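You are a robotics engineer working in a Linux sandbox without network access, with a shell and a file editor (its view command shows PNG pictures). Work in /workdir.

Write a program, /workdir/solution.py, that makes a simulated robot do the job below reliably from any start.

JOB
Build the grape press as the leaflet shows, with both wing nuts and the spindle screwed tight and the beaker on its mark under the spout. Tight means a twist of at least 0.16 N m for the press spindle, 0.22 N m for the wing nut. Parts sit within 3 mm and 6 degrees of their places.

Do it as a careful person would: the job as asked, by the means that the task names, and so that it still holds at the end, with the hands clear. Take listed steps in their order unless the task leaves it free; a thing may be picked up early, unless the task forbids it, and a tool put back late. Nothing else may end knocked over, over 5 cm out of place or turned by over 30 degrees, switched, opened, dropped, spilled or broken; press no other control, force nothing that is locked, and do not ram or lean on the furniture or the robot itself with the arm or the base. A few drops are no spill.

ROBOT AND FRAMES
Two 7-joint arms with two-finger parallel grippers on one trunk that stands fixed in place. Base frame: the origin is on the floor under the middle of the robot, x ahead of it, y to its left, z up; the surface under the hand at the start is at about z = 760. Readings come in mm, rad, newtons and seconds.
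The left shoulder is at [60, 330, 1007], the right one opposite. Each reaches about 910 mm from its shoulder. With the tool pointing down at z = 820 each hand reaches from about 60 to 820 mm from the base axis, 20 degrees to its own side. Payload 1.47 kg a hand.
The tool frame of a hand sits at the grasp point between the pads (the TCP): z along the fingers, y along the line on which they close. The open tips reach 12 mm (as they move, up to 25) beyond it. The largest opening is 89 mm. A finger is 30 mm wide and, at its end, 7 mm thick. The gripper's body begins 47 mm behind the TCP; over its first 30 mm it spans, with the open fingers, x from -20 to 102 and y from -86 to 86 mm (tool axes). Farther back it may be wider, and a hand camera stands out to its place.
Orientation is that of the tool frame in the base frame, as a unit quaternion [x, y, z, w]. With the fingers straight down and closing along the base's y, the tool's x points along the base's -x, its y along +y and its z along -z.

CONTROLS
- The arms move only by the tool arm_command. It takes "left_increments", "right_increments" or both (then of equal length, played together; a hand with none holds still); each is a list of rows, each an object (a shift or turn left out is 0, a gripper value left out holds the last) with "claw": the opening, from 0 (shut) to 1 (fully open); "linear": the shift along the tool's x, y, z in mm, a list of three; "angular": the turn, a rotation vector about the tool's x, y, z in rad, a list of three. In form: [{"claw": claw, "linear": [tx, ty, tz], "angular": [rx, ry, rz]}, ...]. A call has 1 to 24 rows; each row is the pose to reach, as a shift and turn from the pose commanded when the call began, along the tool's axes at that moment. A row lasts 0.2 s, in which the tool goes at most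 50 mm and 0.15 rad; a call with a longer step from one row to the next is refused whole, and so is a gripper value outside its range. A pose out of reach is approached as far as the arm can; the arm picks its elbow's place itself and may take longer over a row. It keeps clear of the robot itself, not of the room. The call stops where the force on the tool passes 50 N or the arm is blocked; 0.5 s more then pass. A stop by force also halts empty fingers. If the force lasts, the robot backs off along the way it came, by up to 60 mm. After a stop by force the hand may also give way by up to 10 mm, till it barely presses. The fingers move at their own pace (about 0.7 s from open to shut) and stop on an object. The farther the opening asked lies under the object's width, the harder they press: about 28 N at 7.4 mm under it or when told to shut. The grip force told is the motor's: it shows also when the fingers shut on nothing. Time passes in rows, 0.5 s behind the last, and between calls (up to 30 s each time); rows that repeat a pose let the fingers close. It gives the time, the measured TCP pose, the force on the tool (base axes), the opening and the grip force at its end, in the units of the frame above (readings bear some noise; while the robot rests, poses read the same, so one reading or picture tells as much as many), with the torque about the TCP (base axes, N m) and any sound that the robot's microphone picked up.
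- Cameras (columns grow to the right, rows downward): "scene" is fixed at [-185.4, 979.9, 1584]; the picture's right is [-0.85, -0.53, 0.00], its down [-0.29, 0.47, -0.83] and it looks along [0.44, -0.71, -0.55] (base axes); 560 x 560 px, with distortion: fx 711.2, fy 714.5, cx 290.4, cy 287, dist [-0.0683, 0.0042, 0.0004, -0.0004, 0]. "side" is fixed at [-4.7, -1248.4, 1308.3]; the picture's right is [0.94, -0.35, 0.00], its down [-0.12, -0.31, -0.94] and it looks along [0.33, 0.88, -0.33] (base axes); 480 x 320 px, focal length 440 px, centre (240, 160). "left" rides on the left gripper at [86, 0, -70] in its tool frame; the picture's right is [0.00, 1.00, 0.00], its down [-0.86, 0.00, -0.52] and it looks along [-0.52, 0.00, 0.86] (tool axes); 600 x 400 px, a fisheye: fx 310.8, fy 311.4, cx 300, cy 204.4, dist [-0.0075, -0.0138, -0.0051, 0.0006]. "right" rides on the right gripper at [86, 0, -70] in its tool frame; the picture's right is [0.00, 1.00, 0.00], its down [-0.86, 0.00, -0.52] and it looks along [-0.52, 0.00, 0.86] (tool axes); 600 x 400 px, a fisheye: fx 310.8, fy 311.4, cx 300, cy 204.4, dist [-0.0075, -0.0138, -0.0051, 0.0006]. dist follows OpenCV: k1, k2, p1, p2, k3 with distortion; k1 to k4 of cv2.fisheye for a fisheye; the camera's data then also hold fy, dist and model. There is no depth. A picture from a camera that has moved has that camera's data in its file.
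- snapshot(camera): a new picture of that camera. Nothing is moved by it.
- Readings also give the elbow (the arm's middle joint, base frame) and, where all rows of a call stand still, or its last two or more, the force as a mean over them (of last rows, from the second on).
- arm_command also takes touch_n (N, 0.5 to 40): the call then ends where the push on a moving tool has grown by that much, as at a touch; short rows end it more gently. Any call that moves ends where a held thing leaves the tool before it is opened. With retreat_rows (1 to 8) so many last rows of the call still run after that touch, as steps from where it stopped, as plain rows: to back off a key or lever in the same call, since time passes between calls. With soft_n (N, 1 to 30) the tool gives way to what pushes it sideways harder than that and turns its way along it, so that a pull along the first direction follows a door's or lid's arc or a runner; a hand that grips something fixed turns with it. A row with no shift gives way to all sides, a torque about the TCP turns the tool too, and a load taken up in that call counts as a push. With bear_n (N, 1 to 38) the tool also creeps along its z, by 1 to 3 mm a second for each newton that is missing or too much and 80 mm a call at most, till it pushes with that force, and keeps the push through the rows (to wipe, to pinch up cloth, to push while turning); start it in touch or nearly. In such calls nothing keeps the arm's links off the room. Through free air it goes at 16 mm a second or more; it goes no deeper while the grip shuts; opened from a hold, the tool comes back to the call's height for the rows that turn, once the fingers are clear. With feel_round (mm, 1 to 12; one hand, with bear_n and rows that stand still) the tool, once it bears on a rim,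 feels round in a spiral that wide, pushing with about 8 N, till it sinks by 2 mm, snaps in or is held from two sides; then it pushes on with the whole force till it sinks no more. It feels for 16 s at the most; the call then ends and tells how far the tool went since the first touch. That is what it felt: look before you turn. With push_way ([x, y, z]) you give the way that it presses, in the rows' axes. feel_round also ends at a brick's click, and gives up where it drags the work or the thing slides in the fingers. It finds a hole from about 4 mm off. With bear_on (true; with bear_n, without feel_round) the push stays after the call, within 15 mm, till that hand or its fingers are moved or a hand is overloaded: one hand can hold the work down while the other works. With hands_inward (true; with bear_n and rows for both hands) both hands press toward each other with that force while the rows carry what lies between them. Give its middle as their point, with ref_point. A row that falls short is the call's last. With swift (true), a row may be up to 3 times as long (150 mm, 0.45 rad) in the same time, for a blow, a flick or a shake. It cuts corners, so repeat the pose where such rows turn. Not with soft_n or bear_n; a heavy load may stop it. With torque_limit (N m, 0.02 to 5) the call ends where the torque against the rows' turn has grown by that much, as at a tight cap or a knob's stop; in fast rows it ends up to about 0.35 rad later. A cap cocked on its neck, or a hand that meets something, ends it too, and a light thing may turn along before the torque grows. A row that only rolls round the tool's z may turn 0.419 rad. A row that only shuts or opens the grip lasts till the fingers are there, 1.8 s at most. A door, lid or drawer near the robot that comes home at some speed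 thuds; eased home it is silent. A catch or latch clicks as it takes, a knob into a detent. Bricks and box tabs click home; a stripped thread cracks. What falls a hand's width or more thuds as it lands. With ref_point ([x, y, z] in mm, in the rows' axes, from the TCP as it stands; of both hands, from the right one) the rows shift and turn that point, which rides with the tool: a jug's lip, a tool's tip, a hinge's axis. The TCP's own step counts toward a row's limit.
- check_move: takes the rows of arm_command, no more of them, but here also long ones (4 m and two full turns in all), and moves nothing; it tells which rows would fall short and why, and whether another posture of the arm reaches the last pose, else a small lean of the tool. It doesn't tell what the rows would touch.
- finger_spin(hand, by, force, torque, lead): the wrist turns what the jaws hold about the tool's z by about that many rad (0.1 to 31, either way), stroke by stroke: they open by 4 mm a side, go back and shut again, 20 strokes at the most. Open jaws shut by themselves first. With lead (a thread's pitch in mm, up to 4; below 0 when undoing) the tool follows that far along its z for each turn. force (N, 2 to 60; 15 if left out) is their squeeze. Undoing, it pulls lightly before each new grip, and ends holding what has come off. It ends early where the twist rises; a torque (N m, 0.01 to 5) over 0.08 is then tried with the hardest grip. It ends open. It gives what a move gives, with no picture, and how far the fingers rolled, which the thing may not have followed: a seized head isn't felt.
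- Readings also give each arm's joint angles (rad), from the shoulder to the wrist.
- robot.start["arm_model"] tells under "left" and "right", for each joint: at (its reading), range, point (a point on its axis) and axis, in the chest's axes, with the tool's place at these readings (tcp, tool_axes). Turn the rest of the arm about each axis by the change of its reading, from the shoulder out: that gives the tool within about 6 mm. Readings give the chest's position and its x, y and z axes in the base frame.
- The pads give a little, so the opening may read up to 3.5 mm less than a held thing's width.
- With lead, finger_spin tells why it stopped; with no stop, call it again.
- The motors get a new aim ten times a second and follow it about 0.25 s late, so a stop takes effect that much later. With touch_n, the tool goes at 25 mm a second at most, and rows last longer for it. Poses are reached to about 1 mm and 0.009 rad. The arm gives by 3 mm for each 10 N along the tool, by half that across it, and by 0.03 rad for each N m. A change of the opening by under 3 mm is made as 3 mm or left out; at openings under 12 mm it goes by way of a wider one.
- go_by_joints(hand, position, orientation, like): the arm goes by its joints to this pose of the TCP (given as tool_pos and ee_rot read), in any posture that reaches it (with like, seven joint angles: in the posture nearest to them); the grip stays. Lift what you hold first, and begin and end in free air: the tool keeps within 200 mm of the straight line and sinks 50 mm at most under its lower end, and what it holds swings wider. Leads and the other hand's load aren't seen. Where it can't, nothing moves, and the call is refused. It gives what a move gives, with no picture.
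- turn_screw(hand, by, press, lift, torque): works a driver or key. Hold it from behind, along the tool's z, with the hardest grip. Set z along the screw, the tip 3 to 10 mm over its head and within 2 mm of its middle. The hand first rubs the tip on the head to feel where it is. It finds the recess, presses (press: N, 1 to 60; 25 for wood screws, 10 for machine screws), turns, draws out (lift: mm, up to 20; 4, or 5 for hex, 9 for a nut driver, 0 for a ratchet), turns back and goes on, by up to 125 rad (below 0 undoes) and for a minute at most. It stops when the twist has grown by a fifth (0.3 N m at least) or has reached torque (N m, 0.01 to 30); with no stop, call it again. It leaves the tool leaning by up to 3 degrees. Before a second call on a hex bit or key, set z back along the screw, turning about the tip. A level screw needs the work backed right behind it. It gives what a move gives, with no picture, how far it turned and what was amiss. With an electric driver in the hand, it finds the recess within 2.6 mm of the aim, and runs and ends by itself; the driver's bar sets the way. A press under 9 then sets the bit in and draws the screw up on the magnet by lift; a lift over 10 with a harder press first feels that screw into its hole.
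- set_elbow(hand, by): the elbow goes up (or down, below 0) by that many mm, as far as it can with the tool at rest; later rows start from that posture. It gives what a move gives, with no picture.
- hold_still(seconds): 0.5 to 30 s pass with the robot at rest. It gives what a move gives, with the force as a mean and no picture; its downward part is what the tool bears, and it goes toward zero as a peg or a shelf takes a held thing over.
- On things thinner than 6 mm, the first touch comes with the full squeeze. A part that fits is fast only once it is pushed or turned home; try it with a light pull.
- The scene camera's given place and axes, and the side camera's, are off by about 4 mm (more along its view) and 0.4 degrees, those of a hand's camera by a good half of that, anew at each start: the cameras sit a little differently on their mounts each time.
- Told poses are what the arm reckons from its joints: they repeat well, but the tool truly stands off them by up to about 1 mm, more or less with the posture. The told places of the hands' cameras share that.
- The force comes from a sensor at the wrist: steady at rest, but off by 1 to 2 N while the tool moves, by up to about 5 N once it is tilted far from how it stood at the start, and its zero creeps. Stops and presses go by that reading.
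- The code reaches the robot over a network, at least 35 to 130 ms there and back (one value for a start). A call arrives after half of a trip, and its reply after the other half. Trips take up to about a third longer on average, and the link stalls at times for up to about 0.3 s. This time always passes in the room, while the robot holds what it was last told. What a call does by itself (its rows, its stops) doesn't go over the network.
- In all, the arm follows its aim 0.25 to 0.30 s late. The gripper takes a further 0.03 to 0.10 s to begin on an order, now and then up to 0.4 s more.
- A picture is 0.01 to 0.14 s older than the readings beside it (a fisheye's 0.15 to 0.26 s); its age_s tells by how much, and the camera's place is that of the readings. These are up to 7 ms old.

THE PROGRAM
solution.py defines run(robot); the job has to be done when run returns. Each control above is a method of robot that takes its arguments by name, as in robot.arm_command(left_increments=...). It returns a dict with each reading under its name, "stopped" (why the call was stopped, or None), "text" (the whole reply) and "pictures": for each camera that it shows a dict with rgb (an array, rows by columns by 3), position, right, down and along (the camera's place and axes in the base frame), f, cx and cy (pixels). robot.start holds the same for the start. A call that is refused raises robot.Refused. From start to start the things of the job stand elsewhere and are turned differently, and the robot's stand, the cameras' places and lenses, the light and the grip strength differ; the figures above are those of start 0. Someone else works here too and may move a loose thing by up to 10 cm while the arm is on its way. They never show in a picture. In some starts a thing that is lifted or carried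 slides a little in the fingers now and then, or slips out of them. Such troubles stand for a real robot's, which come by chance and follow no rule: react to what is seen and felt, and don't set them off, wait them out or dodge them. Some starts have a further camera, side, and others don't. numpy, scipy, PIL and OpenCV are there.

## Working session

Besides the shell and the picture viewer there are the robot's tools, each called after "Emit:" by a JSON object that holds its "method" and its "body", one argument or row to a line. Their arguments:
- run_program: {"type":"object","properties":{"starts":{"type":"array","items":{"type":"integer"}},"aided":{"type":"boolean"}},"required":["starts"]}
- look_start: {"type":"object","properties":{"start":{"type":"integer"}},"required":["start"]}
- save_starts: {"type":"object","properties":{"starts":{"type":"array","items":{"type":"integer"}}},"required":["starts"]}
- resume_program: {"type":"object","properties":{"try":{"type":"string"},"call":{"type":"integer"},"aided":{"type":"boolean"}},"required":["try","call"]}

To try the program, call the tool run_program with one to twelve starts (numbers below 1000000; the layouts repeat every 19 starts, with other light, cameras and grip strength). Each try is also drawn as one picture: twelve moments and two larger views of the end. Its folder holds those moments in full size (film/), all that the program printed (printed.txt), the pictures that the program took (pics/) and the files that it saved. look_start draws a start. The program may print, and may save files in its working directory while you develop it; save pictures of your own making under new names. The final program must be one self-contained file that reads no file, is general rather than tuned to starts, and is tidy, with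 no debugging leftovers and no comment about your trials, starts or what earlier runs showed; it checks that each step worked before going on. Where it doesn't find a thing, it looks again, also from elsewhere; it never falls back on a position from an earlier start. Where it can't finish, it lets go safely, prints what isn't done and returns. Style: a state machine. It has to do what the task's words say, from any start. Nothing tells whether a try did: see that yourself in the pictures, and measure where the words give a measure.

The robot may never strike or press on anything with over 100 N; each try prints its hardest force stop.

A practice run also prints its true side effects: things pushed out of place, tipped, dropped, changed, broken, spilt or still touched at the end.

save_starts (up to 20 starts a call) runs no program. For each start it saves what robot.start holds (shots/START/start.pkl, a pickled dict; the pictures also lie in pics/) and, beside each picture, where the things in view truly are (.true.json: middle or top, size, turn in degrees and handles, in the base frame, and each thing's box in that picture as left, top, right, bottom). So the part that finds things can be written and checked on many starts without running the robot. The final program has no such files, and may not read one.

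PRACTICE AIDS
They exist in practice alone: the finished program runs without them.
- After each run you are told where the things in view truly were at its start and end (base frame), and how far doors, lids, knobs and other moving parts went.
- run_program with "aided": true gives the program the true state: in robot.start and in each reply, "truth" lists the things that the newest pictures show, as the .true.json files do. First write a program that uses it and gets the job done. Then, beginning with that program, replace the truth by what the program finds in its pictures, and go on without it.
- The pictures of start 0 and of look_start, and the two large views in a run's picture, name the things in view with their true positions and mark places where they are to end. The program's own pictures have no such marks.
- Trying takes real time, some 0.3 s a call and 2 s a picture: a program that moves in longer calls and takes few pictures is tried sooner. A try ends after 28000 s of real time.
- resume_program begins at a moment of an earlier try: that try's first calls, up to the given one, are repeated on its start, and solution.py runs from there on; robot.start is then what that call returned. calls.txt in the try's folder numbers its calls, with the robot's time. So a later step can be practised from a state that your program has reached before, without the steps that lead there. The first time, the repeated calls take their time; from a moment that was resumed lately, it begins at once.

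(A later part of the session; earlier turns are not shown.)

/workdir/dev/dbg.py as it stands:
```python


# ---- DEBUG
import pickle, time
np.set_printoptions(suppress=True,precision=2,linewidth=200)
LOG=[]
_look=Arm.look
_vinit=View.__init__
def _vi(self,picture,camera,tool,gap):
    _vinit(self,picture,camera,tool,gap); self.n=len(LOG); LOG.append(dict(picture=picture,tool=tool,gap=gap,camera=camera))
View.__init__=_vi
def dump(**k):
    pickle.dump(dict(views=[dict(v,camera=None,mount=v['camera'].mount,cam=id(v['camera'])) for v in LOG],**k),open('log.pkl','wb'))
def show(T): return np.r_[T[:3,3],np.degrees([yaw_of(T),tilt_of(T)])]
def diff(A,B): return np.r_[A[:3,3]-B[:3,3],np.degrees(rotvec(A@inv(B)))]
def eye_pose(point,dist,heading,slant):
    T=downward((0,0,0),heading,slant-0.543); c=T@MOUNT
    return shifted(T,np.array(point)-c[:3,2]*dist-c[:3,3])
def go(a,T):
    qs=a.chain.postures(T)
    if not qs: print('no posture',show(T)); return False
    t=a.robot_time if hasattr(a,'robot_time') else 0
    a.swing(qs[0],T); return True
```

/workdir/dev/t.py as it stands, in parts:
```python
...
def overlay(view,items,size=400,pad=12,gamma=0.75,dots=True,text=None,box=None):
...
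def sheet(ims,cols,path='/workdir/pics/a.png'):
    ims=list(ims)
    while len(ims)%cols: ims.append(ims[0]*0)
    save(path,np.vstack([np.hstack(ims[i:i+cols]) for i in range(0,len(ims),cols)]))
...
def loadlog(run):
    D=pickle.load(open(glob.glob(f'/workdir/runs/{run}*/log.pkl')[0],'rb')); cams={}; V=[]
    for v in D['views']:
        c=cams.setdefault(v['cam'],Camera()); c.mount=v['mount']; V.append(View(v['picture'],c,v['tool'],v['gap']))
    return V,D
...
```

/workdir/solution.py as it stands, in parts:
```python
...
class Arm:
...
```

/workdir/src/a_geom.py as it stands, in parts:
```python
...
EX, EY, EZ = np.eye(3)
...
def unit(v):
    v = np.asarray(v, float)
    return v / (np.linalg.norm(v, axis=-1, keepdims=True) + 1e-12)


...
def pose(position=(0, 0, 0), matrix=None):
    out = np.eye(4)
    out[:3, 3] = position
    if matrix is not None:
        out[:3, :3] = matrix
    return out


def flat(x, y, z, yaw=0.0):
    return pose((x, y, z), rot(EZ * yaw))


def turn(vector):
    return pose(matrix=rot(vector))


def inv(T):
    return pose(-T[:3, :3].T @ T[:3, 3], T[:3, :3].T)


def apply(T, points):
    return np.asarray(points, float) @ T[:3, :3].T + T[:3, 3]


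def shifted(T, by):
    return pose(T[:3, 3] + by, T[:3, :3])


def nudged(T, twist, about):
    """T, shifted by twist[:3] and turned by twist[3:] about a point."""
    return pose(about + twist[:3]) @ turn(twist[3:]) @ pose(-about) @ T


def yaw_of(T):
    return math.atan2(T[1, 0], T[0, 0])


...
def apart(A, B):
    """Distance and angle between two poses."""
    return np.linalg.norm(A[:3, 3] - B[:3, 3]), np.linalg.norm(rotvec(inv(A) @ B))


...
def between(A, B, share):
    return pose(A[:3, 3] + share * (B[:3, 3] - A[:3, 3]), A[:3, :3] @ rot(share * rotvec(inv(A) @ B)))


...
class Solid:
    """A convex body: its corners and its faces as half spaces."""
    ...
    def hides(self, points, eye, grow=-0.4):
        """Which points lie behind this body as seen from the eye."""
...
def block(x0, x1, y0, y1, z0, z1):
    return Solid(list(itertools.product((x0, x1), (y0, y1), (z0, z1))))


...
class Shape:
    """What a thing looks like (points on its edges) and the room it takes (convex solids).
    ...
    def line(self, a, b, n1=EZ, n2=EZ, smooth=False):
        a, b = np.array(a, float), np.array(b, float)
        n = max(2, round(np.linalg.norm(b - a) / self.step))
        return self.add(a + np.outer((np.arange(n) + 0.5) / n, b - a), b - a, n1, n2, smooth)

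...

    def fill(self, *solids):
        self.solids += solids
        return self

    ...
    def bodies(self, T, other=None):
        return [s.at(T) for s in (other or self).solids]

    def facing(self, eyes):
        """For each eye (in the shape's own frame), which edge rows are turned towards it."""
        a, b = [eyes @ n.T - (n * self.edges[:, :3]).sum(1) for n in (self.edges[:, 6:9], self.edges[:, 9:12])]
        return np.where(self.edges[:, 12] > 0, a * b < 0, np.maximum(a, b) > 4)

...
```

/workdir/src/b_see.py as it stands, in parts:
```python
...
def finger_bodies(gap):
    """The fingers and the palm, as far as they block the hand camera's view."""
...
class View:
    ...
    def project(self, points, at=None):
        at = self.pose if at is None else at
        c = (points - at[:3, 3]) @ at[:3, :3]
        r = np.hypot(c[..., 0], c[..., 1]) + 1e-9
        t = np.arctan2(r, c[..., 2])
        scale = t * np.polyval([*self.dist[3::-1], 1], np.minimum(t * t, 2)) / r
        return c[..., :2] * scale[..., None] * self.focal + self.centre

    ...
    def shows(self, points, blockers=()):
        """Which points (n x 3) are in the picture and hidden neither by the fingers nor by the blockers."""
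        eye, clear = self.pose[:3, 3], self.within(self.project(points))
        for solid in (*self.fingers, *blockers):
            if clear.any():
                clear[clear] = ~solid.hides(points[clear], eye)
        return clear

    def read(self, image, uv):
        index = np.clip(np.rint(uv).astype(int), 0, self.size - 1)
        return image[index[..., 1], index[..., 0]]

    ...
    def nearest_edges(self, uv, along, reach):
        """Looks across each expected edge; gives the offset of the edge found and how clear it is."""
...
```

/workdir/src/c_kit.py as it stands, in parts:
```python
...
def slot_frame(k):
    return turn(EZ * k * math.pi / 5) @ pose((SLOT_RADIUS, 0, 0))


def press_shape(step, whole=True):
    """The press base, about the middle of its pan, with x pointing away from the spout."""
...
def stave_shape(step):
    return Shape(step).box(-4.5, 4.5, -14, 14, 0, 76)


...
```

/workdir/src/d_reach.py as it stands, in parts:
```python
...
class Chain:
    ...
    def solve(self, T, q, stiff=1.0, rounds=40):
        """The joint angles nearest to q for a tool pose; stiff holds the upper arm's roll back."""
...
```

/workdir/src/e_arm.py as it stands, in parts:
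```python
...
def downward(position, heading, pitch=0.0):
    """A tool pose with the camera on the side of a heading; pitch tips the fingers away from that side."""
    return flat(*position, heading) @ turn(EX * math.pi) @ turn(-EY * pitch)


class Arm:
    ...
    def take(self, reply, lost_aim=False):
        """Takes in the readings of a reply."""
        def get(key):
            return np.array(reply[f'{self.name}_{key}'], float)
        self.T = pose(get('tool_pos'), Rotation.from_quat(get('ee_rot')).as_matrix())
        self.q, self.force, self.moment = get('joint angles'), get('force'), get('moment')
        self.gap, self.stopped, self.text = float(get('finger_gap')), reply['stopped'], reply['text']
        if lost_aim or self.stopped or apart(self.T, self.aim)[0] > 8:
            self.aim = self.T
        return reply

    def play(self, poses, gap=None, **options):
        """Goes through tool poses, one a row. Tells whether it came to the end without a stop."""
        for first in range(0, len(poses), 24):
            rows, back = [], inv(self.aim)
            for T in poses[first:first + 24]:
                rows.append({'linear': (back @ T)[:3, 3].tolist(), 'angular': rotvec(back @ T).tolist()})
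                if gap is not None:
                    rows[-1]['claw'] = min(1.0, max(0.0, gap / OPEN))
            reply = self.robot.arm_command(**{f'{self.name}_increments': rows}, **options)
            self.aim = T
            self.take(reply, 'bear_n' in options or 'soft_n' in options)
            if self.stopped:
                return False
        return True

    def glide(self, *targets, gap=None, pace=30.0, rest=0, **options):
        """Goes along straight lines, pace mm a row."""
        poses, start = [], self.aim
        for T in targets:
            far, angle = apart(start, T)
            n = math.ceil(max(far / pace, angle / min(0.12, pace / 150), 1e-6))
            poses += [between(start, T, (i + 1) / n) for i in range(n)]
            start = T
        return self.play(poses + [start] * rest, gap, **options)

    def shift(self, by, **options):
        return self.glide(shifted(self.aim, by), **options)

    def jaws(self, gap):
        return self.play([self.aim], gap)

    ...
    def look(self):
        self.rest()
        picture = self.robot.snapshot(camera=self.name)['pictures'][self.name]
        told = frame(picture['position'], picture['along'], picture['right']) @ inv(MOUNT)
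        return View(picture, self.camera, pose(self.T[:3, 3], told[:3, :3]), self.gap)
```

```bash
cd /workdir; cat > dev/x1.py <<'E'
def run(robot):
    try: body(robot)
    finally: dump()
def calibrate(a,T0,heads):
    vs=[]
    for h,sl in heads:
        go(a,eye_pose(apply(T0,(0,0,820)),290,h,sl)); vs.append(a.look())
        print('t',a.text.split('\n')[0],diff(a.T,a.aim))
    f=Fit(press_shape(4),T0,vs,(5,5,0.7,1e-3,1e-3,.1),camera=a.camera).run(5,4,3,2,2,1.5)
    print('press',show(f.T),f.match,diff(a.camera.mount,MOUNT)); return f.T
def body(robot):
    L,R=Arm(robot,'left'),Arm(robot,'right')
    tr=robot.start['truth']; b=[t for t in tr if t['name']=='grape press base'][0]
    a=math.radians(b['yaw']+90); T0=flat(b['centre'][0]+30*math.cos(a),b['centre'][1]+30*math.sin(a),0,a)
    go(R,downward((300,-520,1120),0))
    P=calibrate(L,T0,[(-2.6,0.55),(-1.0,0.3),(0.4,0.15),(1.6,0.5)])
    st=min([t for t in tr if t['name']=='oak stave'],key=lambda t:t['centre'][1]-t['centre'][0])
    S=flat(*st['centre'][:2],770,0); sh=stave_shape(2)
    top=Shape(2).box(-4.5,4.5,-14,14,22,76,foot=False)
    go(L,downward((*S[:2,3],1060),-math.pi/2))
    L.glide(downward((*S[:2,3],910),-math.pi/2),gap=32); v=L.look()
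    f=Fit(top,S,[v],(3,3,0.5,0.01,0.01,0.1)).run(7,5,3,2,2); S=f.T; print('stave',show(S),f.match)
    G=downward((0,0,76+24.3-24),-math.pi/2)
    L.glide(flat(*S[:3,3],yaw_of(S))@G,pace=15); print('at',diff(L.T,L.aim),L.force); L.jaws(0); print('gap',L.gap,L.force,L.moment); H=inv(L.T)@S
    v=L.look()
    L.shift([0,0,25],pace=5); print('lift',L.force); L.shift([0,0,135]); v=L.look()
    f=Fit(sh,L.T@H,[v],(1,1,1,.03,.03,.03)).run(5,3,2,2); print('inhand',diff(inv(L.T)@f.T,H),f.match,L.force)
    H2=inv(L.T)@f.T
    H=inv(G)
    goal=P@slot_frame(0)@pose((0,0,PLATE))
    go(L,shifted(goal,[0,0,110])@inv(H)); L.glide(shifted(goal,[0,0,8])@inv(H)); v=L.look()
    f=Fit(press_shape(3),P,[v],(1,1,.3,1e-3,1e-3,.005),blockers=sh.bodies(L.T@H)).run(3,2,2); print('press now',diff(f.T,P),f.match)
    f2=Fit(sh,L.T@H,[v],(1,1,.5,.03,.03,.03)).run(5,3,2,2); print('inhand',diff(inv(L.T)@f2.T,H),f2.match)
    goal=f.T@slot_frame(0)@pose((0,0,PLATE)); H=inv(L.T)@f2.T
    for dx,dy in [(0,0),(.6,0),(-.6,0),(1.2,0),(-1.2,0),(2,0),(-2,0),(3,0),(0,.6),(0,-.6),(0,1.2),(0,-1.2),(0,2),(0,-2),(0,3)]:
        L.glide(goal@pose((dx,dy,3))@inv(H),rest=1); f0=L.force; a=inv(goal)@L.T@H
        L.shift([0,0,-25],pace=2.5,touch_n=5); b=inv(goal)@L.T@H
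        print((dx,dy),'from',a[:3,3],'to',b[:3,3],'F',L.force-f0,L.stopped and L.stopped[:40])
        if (dx,dy)==(0,0): print(L.text); L.look()
        L.shift([0,0,3-b[2,3]],pace=6)
    v=L.look(); f2=Fit(sh,L.T@H,[v],(1,1,.5,.03,.03,.03)).run(5,3,2,2); print('inhand',diff(inv(L.T)@f2.T,H),f2.match)
    L.glide(goal@pose((1.5,1.5,2))@inv(H),rest=1)
    L.play([L.aim]*3,bear_n=10,feel_round=4); print(L.text); print((inv(goal)@L.T@H)[:3,3])
    L.jaws(25); L.shift([0,0,60]); L.look()
E
mk(){ cat src/*.py dev/dbg.py $1 > solution.py; }; mk dev/x1.py; cat > mk.sh <<'E'
#!/bin/bash
cd /workdir; cat src/*.py "$@" > solution.py; python3 -c "import ast;ast.parse(open('solution.py').read())"
E
chmod +x mk.sh
```

```text
(no output)
```

Emit:
{"method": "run_program", "body": {
  "starts": [0],
  "aided": true
}}

```text
start 0: the program ran to its end; ended at 122 s after 84 calls; force stops 0; side effects: none; picture: runs/008_start0/film.png
truly, at the start (base frame, mm): grape press base middle [384.0, -22.0, 862.0], turned -97.0 degrees; oak stave middle [278.0, 374.0, 808.0], turned -90.0 degrees; oak stave middle [278.0, 322.0, 808.0], turned -90.0 degrees; oak stave middle [278.0, 270.0, 808.0], turned -90.0 degrees; oak stave middle [278.0, 218.0, 808.0], turned -90.0 degrees; oak stave middle [278.0, 166.0, 808.0], turned -90.0 degrees; oak stave middle [333.0, 374.0, 808.0], turned -90.0 degrees; oak stave middle [333.0, 322.0, 808.0], turned -90.0 degrees; oak stave middle [333.0, 270.0, 808.0], turned -90.0 degrees; oak stave middle [333.0, 218.0, 808.0], turned -90.0 degrees; oak stave middle [333.0, 166.0, 808.0], turned -90.0 degrees; pressing plunger middle [493.0, 340.0, 808.0], turned -90.0 degrees; press yoke middle [393.0, 270.0, 779.0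], turned -90.0 degrees; lower hoop middle [325.0, -272.0, 778.0], turned -90.0 degrees; top ring middle [481.0, -272.0, 779.0], turned -90.0 degrees; juice beaker middle [488.0, -411.0, 790.0], turned -90.0 degrees
truly, at the end (base frame, mm): grape press base middle [384.0, -22.0, 862.0], turned -97.0 degrees; oak stave middle [278.0, 374.0, 808.0], turned -90.0 degrees; oak stave middle [278.0, 322.0, 808.0], turned -90.0 degrees; oak stave middle [278.0, 270.0, 808.0], turned -90.0 degrees; oak stave middle [278.0, 218.0, 808.0], turned -90.0 degrees; oak stave middle [278.0, 166.0, 808.0], turned -90.0 degrees; oak stave middle [333.0, 374.0, 808.0], turned -90.0 degrees; oak stave middle [333.0, 322.0, 808.0], turned -90.0 degrees; oak stave middle [333.0, 270.0, 808.0], turned -90.0 degrees; oak stave middle [333.0, 218.0, 808.0], turned -90.0 degrees; oak stave middle [560.0, -20.0, 764.0], turned 166.0 degrees; pressing plunger middle [493.0, 340.0, 808.0], turned -90.0 degrees; press yoke middle [393.0, 270.0, 779.0], turned -90.0 degrees; lower hoop middle [325.0, -272.0, 778.0], turned -90.0 degrees; top ring middle [481.0, -272.0, 779.0], turned -90.0 degrees; juice beaker middle [488.0, -411.0, 790.0], turned -90.0 degrees
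: the force 
(-0.6, 0) from [-0.73 -0.26  3.15] to [-0.79 -0.56 -0.95] F [0.1 0.  1.1] stopped in row 5 (left hand): the force 
(1.2, 0) from [1.43 0.69 3.07] to [ 1.11  0.05 -1.03] F [-0.2  0.   0.5] stopped in row 4 (left hand): the force 
(-1.2, 0) from [-0.75  0.41  2.67] to [-1.    0.77 -1.23] F [-0.1  0.1  0.4] stopped in row 4 (left hand): the force 
(2, 0) from [2.22 0.09 2.57] to [ 2.88 -0.44 -0.04] F [0.2 0.  0.1] stopped in row 4 (left hand): the force 
(-2, 0) from [-2.36  0.41  3.17] to [-1.98 -0.26 -1.13] F [ 0.3 -0.1  0.6] stopped in row 5 (left hand): the force 
(3, 0) from [2.16 0.06 2.96] to [ 2.79 -0.16 -0.05] F [ 0.1 -0.1  0.5] stopped in row 4 (left hand): the force 
(0, 0.6) from [-0.64  1.12  2.87] to [-0.28  0.66 -1.03] F [-0.1  0.2  0.9] stopped in row 4 (left hand): the force 
(0, -0.6) from [0.09 0.1  2.67] to [ 0.65 -0.22 -1.13] F [-0.1  0.1 -0.2] stopped in row 4 (left hand): the force 
(0, 1.2) from [-1.55  0.69  2.86] to [-0.85  0.68 -1.04] F [0.1 0.3 1. ] stopped in row 5 (left hand): the force 
(0, -1.2) from [ 0.57 -0.43  2.57] to [  0.11  -2.78 -16.05] F [-0.1 -2.7  0.4] stopped in row 10 (left hand): the force
(0, 2) from [0.63 3.76 2.78] to [ 0.85  3.69 -1.12] F [0.  0.2 0.4] stopped in row 4 (left hand): the force 
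(0, -2) from [-0.55 -1.91  2.86] to [ -0.08  -2.55 -16.04] F [ 0.8 -1.   1. ] stopped in row 10 (left hand): the force
(0, 3) from [-0.25  4.35  2.48] to [ 0.1   4.   -1.02] F [0.  0.  0.8] stopped in row 5 (left hand): the force 
inhand [ 0.28 -0.19  0.23  0.1   1.23  0.45] 0.6521695172898833
time: 117.9
left_tool_pos: [469.1, -29.2, 908.9]
left_ee_rot: [-0.653, 0.757, 0.005, 0.011]
left_force: [0.1, 1.4, 6.5]
left_mean force: [-0.73, 0.15, 7.47]
left_moment: [0.13, 0.06, 0.01]
left_finger_gap: 8.8
left_finger_force: 27.9
left_joint angles: [0.639, 0.305, 0.101, 1.82, -0.063, 1.023, -0.951]
left_elbow: [167.9, 243.1, 1271.1]
right_tool_pos: [300.0, -520.1, 1120.2]
right_ee_rot: [1.0, 0.0, -0.001, -0.001]
right_force: [0.5, -0.7, -0.2]
right_mean force: [0.44, -0.43, -0.22]
right_moment: [0.12, 0.07, -0.01]
right_finger_gap: 88.9
right_finger_force: 0.1
right_joint angles: [-0.693, -0.557, 0.016, 2.108, 0.009, 1.592, -0.681]
right_elbow: [-23.9, -259.0, 1284.0]
left joints allow a turn about the tool's z of: [2.269, -4.189]
the left tool went since the first touch: [-2.3, 3.5, -0.7]
chest position: [-0.1, 0.1, 1006.9]
chest axes: [[1.0, 0.0, 0.0001], [0.0, 1.0, 0.0], [-0.0001, 0.0, 1.0]]
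[-0.78  4.7  -1.73]
```

```bash
cd /workdir; head -48 runs/008_start0/printed.txt | cut -c1-200 | grep -v '^right_\|^chest'; cat > /tmp/m.py <<'E'
exec(open('dev/t.py').read())
V,D=loadlog('008'); print(len(V))
sheet([overlay(v,[],600,box=(150,100,450,400)) for v in V[4:10]],3)
E
python3 /tmp/m.py
```

```text
t time: 9.9 [ 0.07 -0.15  0.21 -0.03  0.15 -0.18]
t time: 13.6 [-0.13 -0.52  0.02  0.07 -0.11  0.16]
t time: 17.8 [-0.1   0.14  0.47 -0.1   0.15 -0.12]
t time: 20.7 [ 0.16 -0.33 -0.32  0.13  0.13 -0.05]
press [415.02 -26.35   0.02  -7.32   0.08] 0.8745581150959145 [ 0.02  1.37  2.02  0.18  0.11 -0.09]
stave [332.99 164.43 769.96   0.21   0.13] 0.7710624488732245
at [-0.49  0.37 -0.06  0.32  0.   -0.04] [-0.1  0.1 -0.2]
gap 8.8 [-0.2  0.  -0.1] [ 0.   -0.01  0.01]
lift [ 0.   0.  -0.3]
inhand [-0.18  0.85 -0.06 -0.8  -0.33  0.33] 0.5897074861726636 [ 0.2 -0.3 -0.1]
press now [ 0.03  0.21  0.11 -0.    0.02 -0.04] 0.93080936459624
inhand [ 0.37 -0.06  0.17 -0.2   1.36  1.44] 0.6500722301997678
(0, 0) from [-0.14  0.39  2.77] to [ 0.1   0.02 -1.13] F [0.1 0.1 0.4] stopped in row 5 (left hand): the force 
time: 44.5
left_tool_pos: [469.6, -34.2, 909.5]
left_ee_rot: [-0.668, 0.744, 0.007, 0.011]
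left_force: [0.4, 0.1, 0.2]
left_moment: [0.02, 0.06, 0.01]
left_finger_gap: 8.8
left_finger_force: 27.9
left_joint angles: [0.702, 0.319, 0.038, 1.798, -0.042, 1.037, -0.918]
left_elbow: [167.0, 237.0, 1269.1]
left joints allow a turn about the tool's z of: [2.269, -4.189]
stopped in row 5 (left hand): the force on the tool changed by as much as was asked; the commanded pose now lies on the row's line, as far along as the tool got
(0.6, 0) from [0.95 0.53 2.77] to [ 1.1   0.15 -1.23] F [-0.2  0.1  0.2] stopped in row 4 (left hand): the force 
(-0.6, 0) from [-0.73 -0.26  3.15] to [-0.79 -0.56 -0.95] F [0.1 0.  1.1] stopped in row 5 (left hand): the force 
(1.2, 0) from [1.43 0.69 3.07] to [ 1.11  0.05 -1.03] F [-0.2  0.   0.5] stopped in row 4 (left hand): the force 
(-1.2, 0) from [-0.75  0.41  2.67] to [-1.    0.77 -1.23] F [-0.1  0.1  0.4] stopped in row 4 (left hand): the force 
(2, 0) from [2.22 0.09 2.57] to [ 2.88 -0.44 -0.04] F [0.2 0.  0.1] stopped in row 4 (left hand): the force 
(-2, 0) from [-2.36  0.41  3.17] to [-1.98 -0.26 -1.13] F [ 0.3 -0.1  0.6] stopped in row 5 (left hand): the force 
(3, 0) from [2.16 0.06 2.96] to [ 2.79 -0.16 -0.05] F [ 0.1 -0.1  0.5] stopped in row 4 (left hand): the force 
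(0, 0.6) from [-0.64  1.12  2.87] to [-0.28  0.66 -1.03] F [-0.1  0.2  0.9] stopped in row 4 (left hand): the force 
(0, -0.6) from [0.09 0.1  2.67] to [ 0.65 -0.22 -1.13] F [-0.1  0.1 -0.2] stopped in row 4 (left hand): the force 
(0, 1.2) from [-1.55  0.69  2.86] to [-0.85  0.68 -1.04] F [0.1 0.3 1. ] stopped in row 5 (left hand): the force 
(0, -1.2) from [ 0.57 -0.43  2.57] to [  0.11  -2.78 -16.05] F [-0.1 -2.7  0.4] stopped in row 10 (left hand): the force
(0, 2) from [0.63 3.76 2.78] to [ 0.85  3.69 -1.12] F [0.  0.2 0.4] stopped in row 4 (left hand): the force 
(0, -2) from [-0.55 -1.91  2.86] to [ -0.08  -2.55 -16.04] F [ 0.8 -1.   1. ] stopped in row 10 (left hand): the force
(0, 3) from [-0.25  4.35  2.48] to [ 0.1   4.   -1.02] F [0.  0.  0.8] stopped in row 5 (left hand): the force 
11
```

View /workdir/pics/a.png

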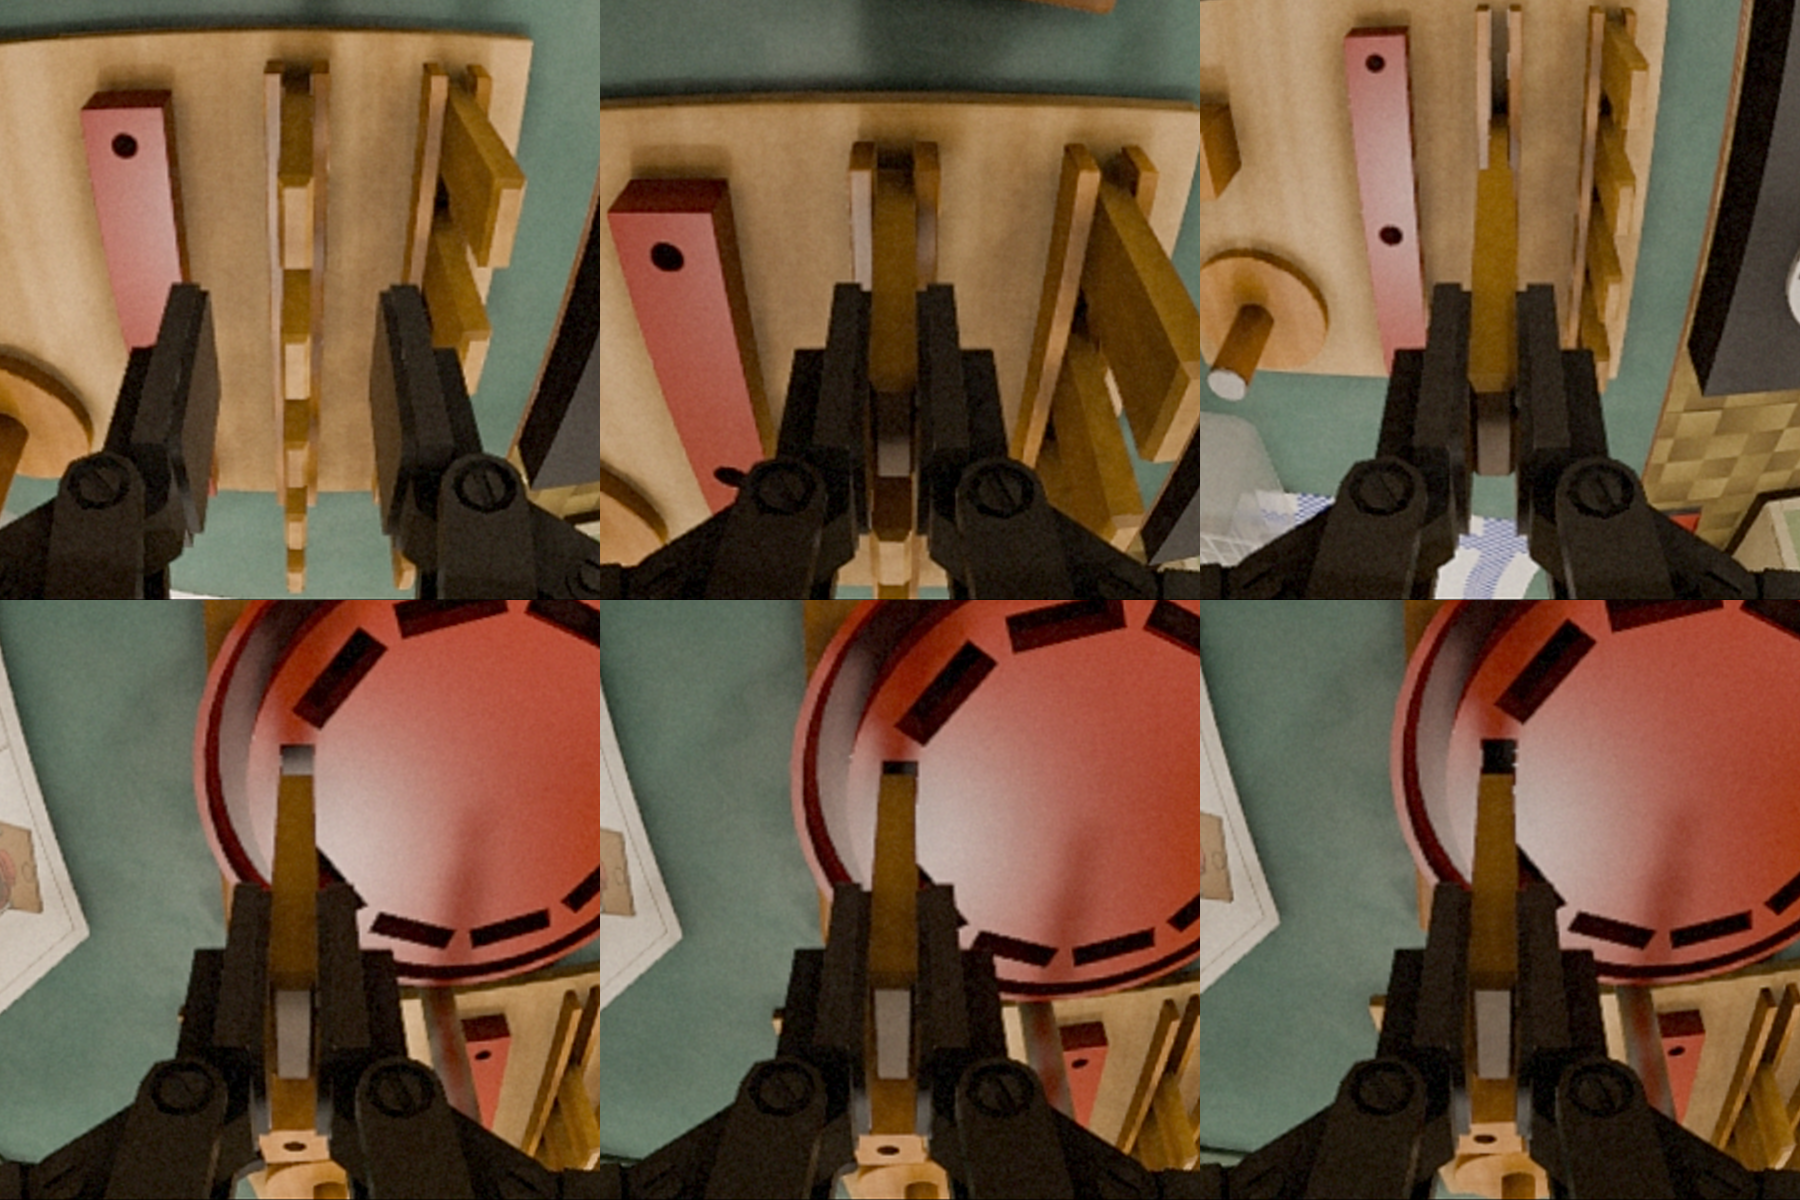

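```bash
cd /workdir; python3 - <<'E'
s=open('src/e_arm.py').read()
s=s.replace('''        if lost_aim or self.stopped or apart(self.T, self.aim)[0] > 8:''','''        if lost_aim or apart(self.T, self.aim)[0] > 8:''')
s=s.replace('''            rows, back = [], inv(self.aim)
            for T in poses[first:first + 24]:''','''            rows, back, way = [], inv(self.aim), [self.aim, *poses[first:first + 24]]
            for T in way[1:]:''')
s=s.replace('''            self.aim = T
            self.take(reply, 'bear_n' in options or 'soft_n' in options)
            if self.stopped:
                return False
''','''            self.aim = way[-1]
            self.take(reply, 'bear_n' in options or 'soft_n' in options)
            if self.stopped:
                self.aim = self.nearest_on(way)
                return False
''')
s=s.replace('''    def glide(self''','''    def nearest_on(self, way):
        """Where the commanded pose lies after a stop: on the way, as far along as the tool got."""
        def off(T):
            far, angle = apart(T, self.T)
            return far + 60 * angle
        rows = sorted(zip(way, way[1:]), key=lambda ends: off(ends[0]) + off(ends[1]) - apart(*ends)[0])
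        best = min((between(*ends, share) for ends in rows[:2] for share in np.linspace(0, 1, 31)), key=off)
        return best if off(best) < 5 else self.T

    def glide(self''')
open('src/e_arm.py','w').write(s)
E
cat > dev/x2.py <<'E'
def run(robot):
    try: body(robot)
    finally: dump()
def calibrate(a,T0,heads):
    vs=[]
    for h,sl in heads:
        go(a,eye_pose(apply(T0,(0,0,820)),290,h,sl)); vs.append(a.look())
    f=Fit(press_shape(4),T0,vs,(5,5,0.7,1e-3,1e-3,.1),camera=a.camera).run(5,4,3,2,2,1.5)
    print('press',show(f.T),f.match,diff(a.camera.mount,MOUNT)); return f.T
def body(robot):
    L,R=Arm(robot,'left'),Arm(robot,'right')
    tr=robot.start['truth']; b=[t for t in tr if t['name']=='grape press base'][0]
    a=math.radians(b['yaw']+90); T0=flat(b['centre'][0]+30*math.cos(a),b['centre'][1]+30*math.sin(a),0,a)
    go(L,downward((300,520,1120),0))
    P=calibrate(R,T0,[(2.6,0.55),(1.0,0.3),(-0.4,0.15),(-1.6,0.5)])
    for h,sl in ((-1.57,1.2),(math.pi,1.1)):
        go(R,downward((300,-300,1120),h)); go(R,eye_pose(apply(P,(0,-100,950)),120,h,sl)); R.look()
    go(R,downward((300,-520,1120),0))
    P=calibrate(L,T0,[(-2.6,0.55),(-1.0,0.3),(0.4,0.15),(1.6,0.5)])
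    st=min([t for t in tr if t['name']=='oak stave'],key=lambda t:t['centre'][1]-t['centre'][0])
    S=flat(*st['centre'][:2],770,0); sh=stave_shape(2)
    top=Shape(2).box(-4.5,4.5,-14,14,22,76,foot=False)
    go(L,downward((*S[:2,3],1060),-math.pi/2))
    L.glide(downward((*S[:2,3],910),-math.pi/2),gap=32); v=L.look()
    f=Fit(top,S,[v],(3,3,0.5,0.01,0.01,0.1)).run(7,5,3,2,2); S=f.T; print('stave',show(S),f.match)
    for h,sl in ((0,1.0),(0.8,.6),(-1.57,1.1)):
        L.shift([0,0,60]); go(L,eye_pose(apply(S,(0,0,70)),135 if sl>.9 else 180,h,sl)); L.look()
    L.shift([0,0,60]); go(L,downward((*S[:2,3],940),-math.pi/2))
    G=downward((0,0,76+24.3-24),-math.pi/2)
    L.glide(flat(*S[:3,3],yaw_of(S))@G,pace=15); L.jaws(0)
    L.shift([0,0,200]); C=np.array([420,0,1150])
    go(L,downward(C,math.pi/2,-1.2)); tip=apply(L.T,(0,0,60))
    for h,sl,d in ((-1.57,1.0,130),(-1.57,1.6,120)):
        go(R,eye_pose(tip,d+100,h,sl)); R.glide(eye_pose(tip,d,h,sl)); R.look(); R.glide(eye_pose(tip,d+100,h,sl))
    L.glide(L.aim@turn(EZ*1.57))
    for h,sl,d in ((-1.57,1.0,130),(-1.57,1.6,120)):
        go(R,eye_pose(tip,d+100,h,sl)); R.glide(eye_pose(tip,d,h,sl)); R.look(); R.glide(eye_pose(tip,d+100,h,sl))
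E
./mk.sh dev/dbg.py dev/x2.py
```

```text
(no output)
```

Emit:
{"method": "run_program", "body": {
  "starts": [0],
  "aided": true
}}

```text
start 0: the program crashed; ended at 79 s after 56 calls; force stops 0; side effects: gp stave9 is still touched; picture: runs/009_start0/film.png
truly, at the start (base frame, mm): grape press base middle [384.0, -22.0, 862.0], turned -97.0 degrees; oak stave middle [278.0, 374.0, 808.0], turned -90.0 degrees; oak stave middle [278.0, 322.0, 808.0], turned -90.0 degrees; oak stave middle [278.0, 270.0, 808.0], turned -90.0 degrees; oak stave middle [278.0, 218.0, 808.0], turned -90.0 degrees; oak stave middle [278.0, 166.0, 808.0], turned -90.0 degrees; oak stave middle [333.0, 374.0, 808.0], turned -90.0 degrees; oak stave middle [333.0, 322.0, 808.0], turned -90.0 degrees; oak stave middle [333.0, 270.0, 808.0], turned -90.0 degrees; oak stave middle [333.0, 218.0, 808.0], turned -90.0 degrees; oak stave middle [333.0, 166.0, 808.0], turned -90.0 degrees; pressing plunger middle [493.0, 340.0, 808.0], turned -90.0 degrees; press yoke middle [393.0, 270.0, 779.0], turned -90.0 degrees; lower hoop middle [325.0, -272.0, 778.0], turned -90.0 degrees; top ring middle [481.0, -272.0, 779.0], turned -90.0 degrees; juice beaker middle [488.0, -411.0, 790.0], turned -90.0 degrees
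truly, at the end (base frame, mm): grape press base middle [384.0, -22.0, 862.0], turned -97.0 degrees; oak stave middle [278.0, 374.0, 808.0], turned -90.0 degrees; oak stave middle [278.0, 322.0, 808.0], turned -90.0 degrees; oak stave middle [278.0, 270.0, 808.0], turned -90.0 degrees; oak stave middle [278.0, 218.0, 808.0], turned -90.0 degrees; oak stave middle [278.0, 166.0, 808.0], turned -90.0 degrees; oak stave middle [333.0, 374.0, 808.0], turned -90.0 degrees; oak stave middle [333.0, 322.0, 808.0], turned -90.0 degrees; oak stave middle [333.0, 270.0, 808.0], turned -90.0 degrees; oak stave middle [333.0, 218.0, 808.0], turned -90.0 degrees; oak stave middle [332.0, 166.0, 1009.0], turned -90.0 degrees; pressing plunger middle [493.0, 340.0, 808.0], turned -90.0 degrees; press yoke middle [393.0, 270.0, 779.0], turned -90.0 degrees; lower hoop middle [325.0, -272.0, 778.0], turned -90.0 degrees; top ring middle [481.0, -272.0, 779.0], turned -90.0 degrees; juice beaker middle [488.0, -411.0, 790.0], turned -90.0 degrees
press [414.94 -26.04  -0.24  -7.38   0.06] 0.8997508067567973 [-1.47 -0.36 -2.61  0.02  0.06  0.11]
press [415.08 -26.12   0.04  -7.36   0.08] 0.8795789991863961 [-0.12  1.44  1.88  0.17  0.15 -0.03]
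stave [332.86 164.39 769.97  -0.3    0.1 ] 0.7932224748261909
no posture [ 420.      0.   1150.     90.    111.25]
Traceback (most recent call last):
  File "solution.py", line 845, in run
    try: body(robot)
         ~~~~^^^^^^^
  File "solution.py", line 877, in body
    go(R,eye_pose(tip,d+100,h,sl)); R.glide(eye_pose(tip,d,h,sl)); R.look(); R.glide(eye_pose(tip,d+100,h,sl))
    ~~^^^^^^^^^^^^^^^^^^^^^^^^^^^^
  File "solution.py", line 843, in go
    a.swing(qs[0],T); return True
    ~~~~~~~^^^^^^^^^
  File "solution.py", line 808, in swing
    reply = self.robot.go_by_joints(hand=self.name, position=T[:3, 3].tolist(), like=q.tolist(),
Refused: it found no way there; nothing moved
```

```bash
cd /workdir; cat > /tmp/m.py <<'E'
exec(open('dev/t.py').read())
V,D=loadlog('009'); print(len(V))
ims=[overlay(v,[],600,box=(220,124,380,284)) for v in V[4:6]]+[overlay(v,[],600,box=(200,104,400,304)) for v in V[11:15]]
sheet(ims,3)
E
python3 /tmp/m.py
```

```text
14
```

View /workdir/pics/a.png

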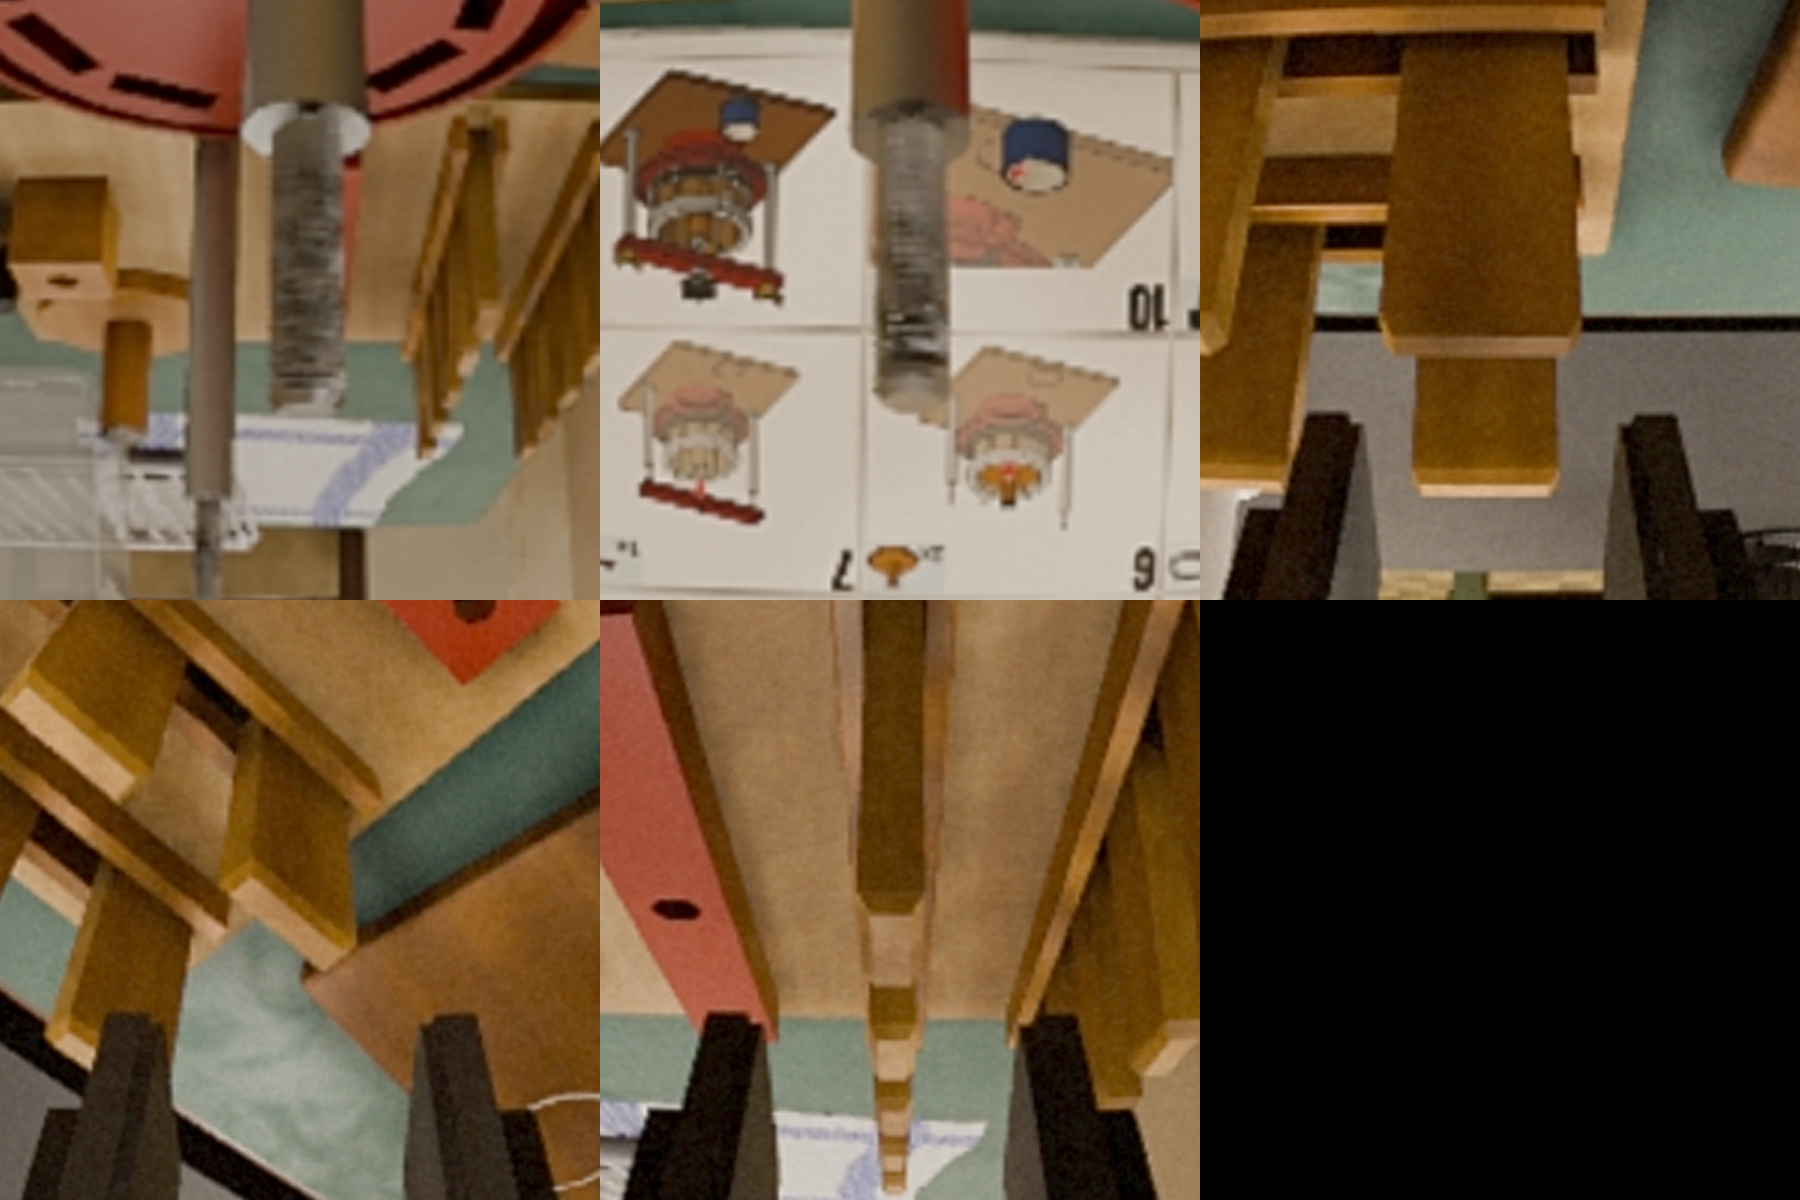

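```bash
cd /workdir; cat >> dev/t.py <<'E'
from scipy.optimize import least_squares
def pfit(build,par,free,sets,reaches=(4,3,2,2,1.5),blockers=None,fitpose=True):
    """sets: list of [T, views]; shape parameters shared"""
    par=dict(par)
    for reach in reaches:
        sh=build(par); E=sh.edges
        J=np.array([(build(dict(par,**{k:par[k]+1e-3})).edges[:,:3]-E[:,:3])/1e-3 for k in free]).reshape(len(free),len(E),3)
        A=[];b=[];w=[]; n=len(free)+6*len(sets)
        for j,(T,views) in enumerate(sets):
            for v in views:
                eye=apply(inv(T),v.pose[:3,3]); idx=np.nonzero(sh.facing(eye))[0]
                for s in sh.solids: idx=idx[~s.hides(E[idx,:3],eye)]
                idx=idx[v.shows(apply(T,E[idx,:3]),blockers[j] if blockers else ())]
                if not len(idx): continue
                P=apply(T,E[idx,:3]); W=E[idx,3:6]@T[:3,:3].T; uv=v.project(P); al=unit(v.project(P+W)-uv)
                off,cl=v.nearest_edges(uv,al,reach); N=np.cross(unit(P-v.pose[:3,3]),W); ln=np.linalg.norm(N,axis=1); N=unit(N)
                N=N*((v.project(P+N)-uv)*al[:,::-1]*(-1,1)).sum(1)[:,None]
                r=np.zeros((len(P),n)); r[:,:len(free)]=np.einsum('knj,nj->nk',J[:,idx]@T[:3,:3].T,N)
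                if fitpose: r[:,len(free)+6*j:len(free)+6*j+6]=np.hstack([N,np.cross(P-T[:3,3],N)/20])
                A.append(r);b.append(off);w.append(cl*ln)
        A=np.vstack(A);b=np.concatenate(b);w=np.concatenate(w);x=np.zeros(n)
        for i in range(5):
            t=w/(1+((A@x-b)/(0.15+reach/5))**2); x=np.linalg.solve(A.T@(A*t[:,None])+np.eye(n)*1.0,A.T@(b*t))
        for k,d in zip(free,x): par[k]+=d
        for j,s in enumerate(sets): s[0]=nudged(s[0],x[len(free)+6*j:len(free)+6*j+6]*[1,1,1,.05,.05,.05],s[0][:3,3])
    print({k:round(float(par[k]),2) for k in free},'med',np.median(np.abs(A@x-b)[w>0.2]).round(2))
    return par
E
python3 - <<'E'
s=open('/workdir/src/a_geom.py').read()
s=s.replace('''    def fill(self''','''    def stack(self, *levels):
        """A convex body through rectangles, each given as half length, half width and height."""
        rings = [np.array([(-x, -y, z), (x, -y, z), (x, y, z), (-x, y, z)]) for x, y, z in levels]
        sides = [unit(np.cross(np.roll(a, -1, 0) - a, b - a)) for a, b in zip(rings, rings[1:])]
        faces = [[-EZ] * 4, *sides, [EZ] * 4]
        for i in range(4):
            for k in (0, len(rings) - 1):
                self.line(rings[k][i], rings[k][(i + 1) % 4], faces[k][i], faces[k + 1][i])
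            for k, side in enumerate(sides):
                self.line(rings[k][i], rings[k + 1][i], side[i], side[i - 1])
        return self.fill(Solid(np.vstack(rings)))

    def fill(self''')
open('/workdir/src/a_geom.py','w').write(s)
s=open('/workdir/dev/x2.py').read()
a=s.index("    for h,sl in ((-1.57,1.2)"); b=s.index("    go(R,downward((300,-520")
s=s[:a]+s[b:]
s=s.replace("go(L,downward(C,math.pi/2,-1.2))","go(L,downward(C,-math.pi/2,-1.2))").replace("C=np.array([420,0,1150])","C=np.array([420,100,1100])")
s=s.replace("for h,sl,d in ((-1.57,1.0,130),(-1.57,1.6,120))","for h,sl,d in ((-1.57,0.2,190),(-1.57,1.1,125),(-0.5,1.0,125))").replace("R.glide(eye_pose(tip,d+100,h,sl))","R.glide(eye_pose(tip,d+60,h,sl))").replace("eye_pose(tip,d+100","eye_pose(tip,d+60")
s=s.replace("go(R,eye_pose(tip,d+60,h,sl)); R.glide","R.glide(eye_pose(tip,d+60,h,sl)); R.glide").replace("; tip=apply(L.T,(0,0,60))","; tip=apply(L.T,(0,0,70)); go(R,downward((420,-250,1150),-1.57))")
open('/workdir/dev/x2.py','w').write(s)
E
./mk.sh dev/dbg.py dev/x2.py
```

```text
(no output)
```

Emit:
{"method": "run_program", "body": {
  "starts": [0],
  "aided": true
}}

```text
start 0: the program ran to its end; ended at 113 s after 80 calls; force stops 0; side effects: gp stave9 is still touched; picture: runs/010_start0/film.png
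truly, at the start (base frame, mm): grape press base middle [384.0, -22.0, 862.0], turned -97.0 degrees; oak stave middle [278.0, 374.0, 808.0], turned -90.0 degrees; oak stave middle [278.0, 322.0, 808.0], turned -90.0 degrees; oak stave middle [278.0, 270.0, 808.0], turned -90.0 degrees; oak stave middle [278.0, 218.0, 808.0], turned -90.0 degrees; oak stave middle [278.0, 166.0, 808.0], turned -90.0 degrees; oak stave middle [333.0, 374.0, 808.0], turned -90.0 degrees; oak stave middle [333.0, 322.0, 808.0], turned -90.0 degrees; oak stave middle [333.0, 270.0, 808.0], turned -90.0 degrees; oak stave middle [333.0, 218.0, 808.0], turned -90.0 degrees; oak stave middle [333.0, 166.0, 808.0], turned -90.0 degrees; pressing plunger middle [493.0, 340.0, 808.0], turned -90.0 degrees; press yoke middle [393.0, 270.0, 779.0], turned -90.0 degrees; lower hoop middle [325.0, -272.0, 778.0], turned -90.0 degrees; top ring middle [481.0, -272.0, 779.0], turned -90.0 degrees; juice beaker middle [488.0, -411.0, 790.0], turned -90.0 degrees
truly, at the end (base frame, mm): grape press base middle [384.0, -22.0, 862.0], turned -97.0 degrees; oak stave middle [278.0, 374.0, 808.0], turned -90.0 degrees; oak stave middle [278.0, 322.0, 808.0], turned -90.0 degrees; oak stave middle [278.0, 270.0, 808.0], turned -90.0 degrees; oak stave middle [278.0, 218.0, 808.0], turned -90.0 degrees; oak stave middle [278.0, 166.0, 808.0], turned -90.0 degrees; oak stave middle [333.0, 374.0, 808.0], turned -90.0 degrees; oak stave middle [333.0, 322.0, 808.0], turned -90.0 degrees; oak stave middle [333.0, 270.0, 808.0], turned -90.0 degrees; oak stave middle [333.0, 218.0, 808.0], turned -90.0 degrees; oak stave middle [421.0, 64.0, 1086.0], turned 180.0 degrees; pressing plunger middle [493.0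, 340.0, 808.0], turned -90.0 degrees; press yoke middle [393.0, 270.0, 779.0], turned -90.0 degrees; lower hoop middle [325.0, -272.0, 778.0], turned -90.0 degrees; top ring middle [481.0, -272.0, 779.0], turned -90.0 degrees; juice beaker middle [488.0, -411.0, 790.0], turned -90.0 degrees
press [415.1  -26.03  -0.2   -7.34   0.07] 0.8995890738245733 [-1.46 -0.49 -2.56  0.03  0.04  0.07]
press [415.07 -26.4    0.25  -7.27   0.08] 0.8802385655942124 [ 0.03  1.34  1.79  0.19  0.12 -0.12]
stave [333.05 164.65 769.96  -0.77   0.06] 0.7899047313047903
```

```bash
cd /workdir; cat > /tmp/m.py <<'E'
exec(open('dev/t.py').read())
V,D=loadlog('010'); print(len(V))
def st(p): return Shape(1.5).stack((p['a'],p['b'],0),(p['t'],p['w'],p['z0']),(p['t'],p['w'],p['z1']),(p['c'],p['d'],p['h']))
p=dict(a=3.5,b=13,z0=3,t=4.5,w=14,z1=72.5,c=3.2,d=12.6,h=76)
H=inv(downward((0,0,76.3),-math.pi/2)); LT=downward((420,100,1100),-math.pi/2,-1.2)
sets=[[flat(333,164.6,770,0),V[8:12]],[LT@H,V[12:15]],[LT@turn(EZ*1.57)@H,V[15:18]]]
bl=[[block(320,346,130,400,770,790)],[s.at(LT) for s in finger_bodies(9)],[s.at(LT@turn(EZ*1.57)) for s in finger_bodies(9)]]
pfit(st,p,[],sets,(8,6,4,3),bl)
p=pfit(st,p,list(p),sets,(3,2,2,1.5,1.5),bl)
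for T,_ in sets: print(show(T))
sheet([overlay(v,[(st(p),T)],400,dots=d) for d in (0,1) for T,vs in sets[1:] for v in vs][:12],6)
E
python3 /tmp/m.py
```

```text
18
{} med 0.36
{'a': 2.62, 'b': 12.08, 'z0': 2.32, 't': 4.48, 'w': 13.94, 'z1': 73.04, 'c': 2.84, 'd': 12.3, 'h': 75.73} med 0.23
[333.2  165.92 770.37   0.06   0.11]
[ 419.62   29.23 1071.24    0.5    69.21]
[ 420.84   28.88 1072.14  -88.93   69.12]
```

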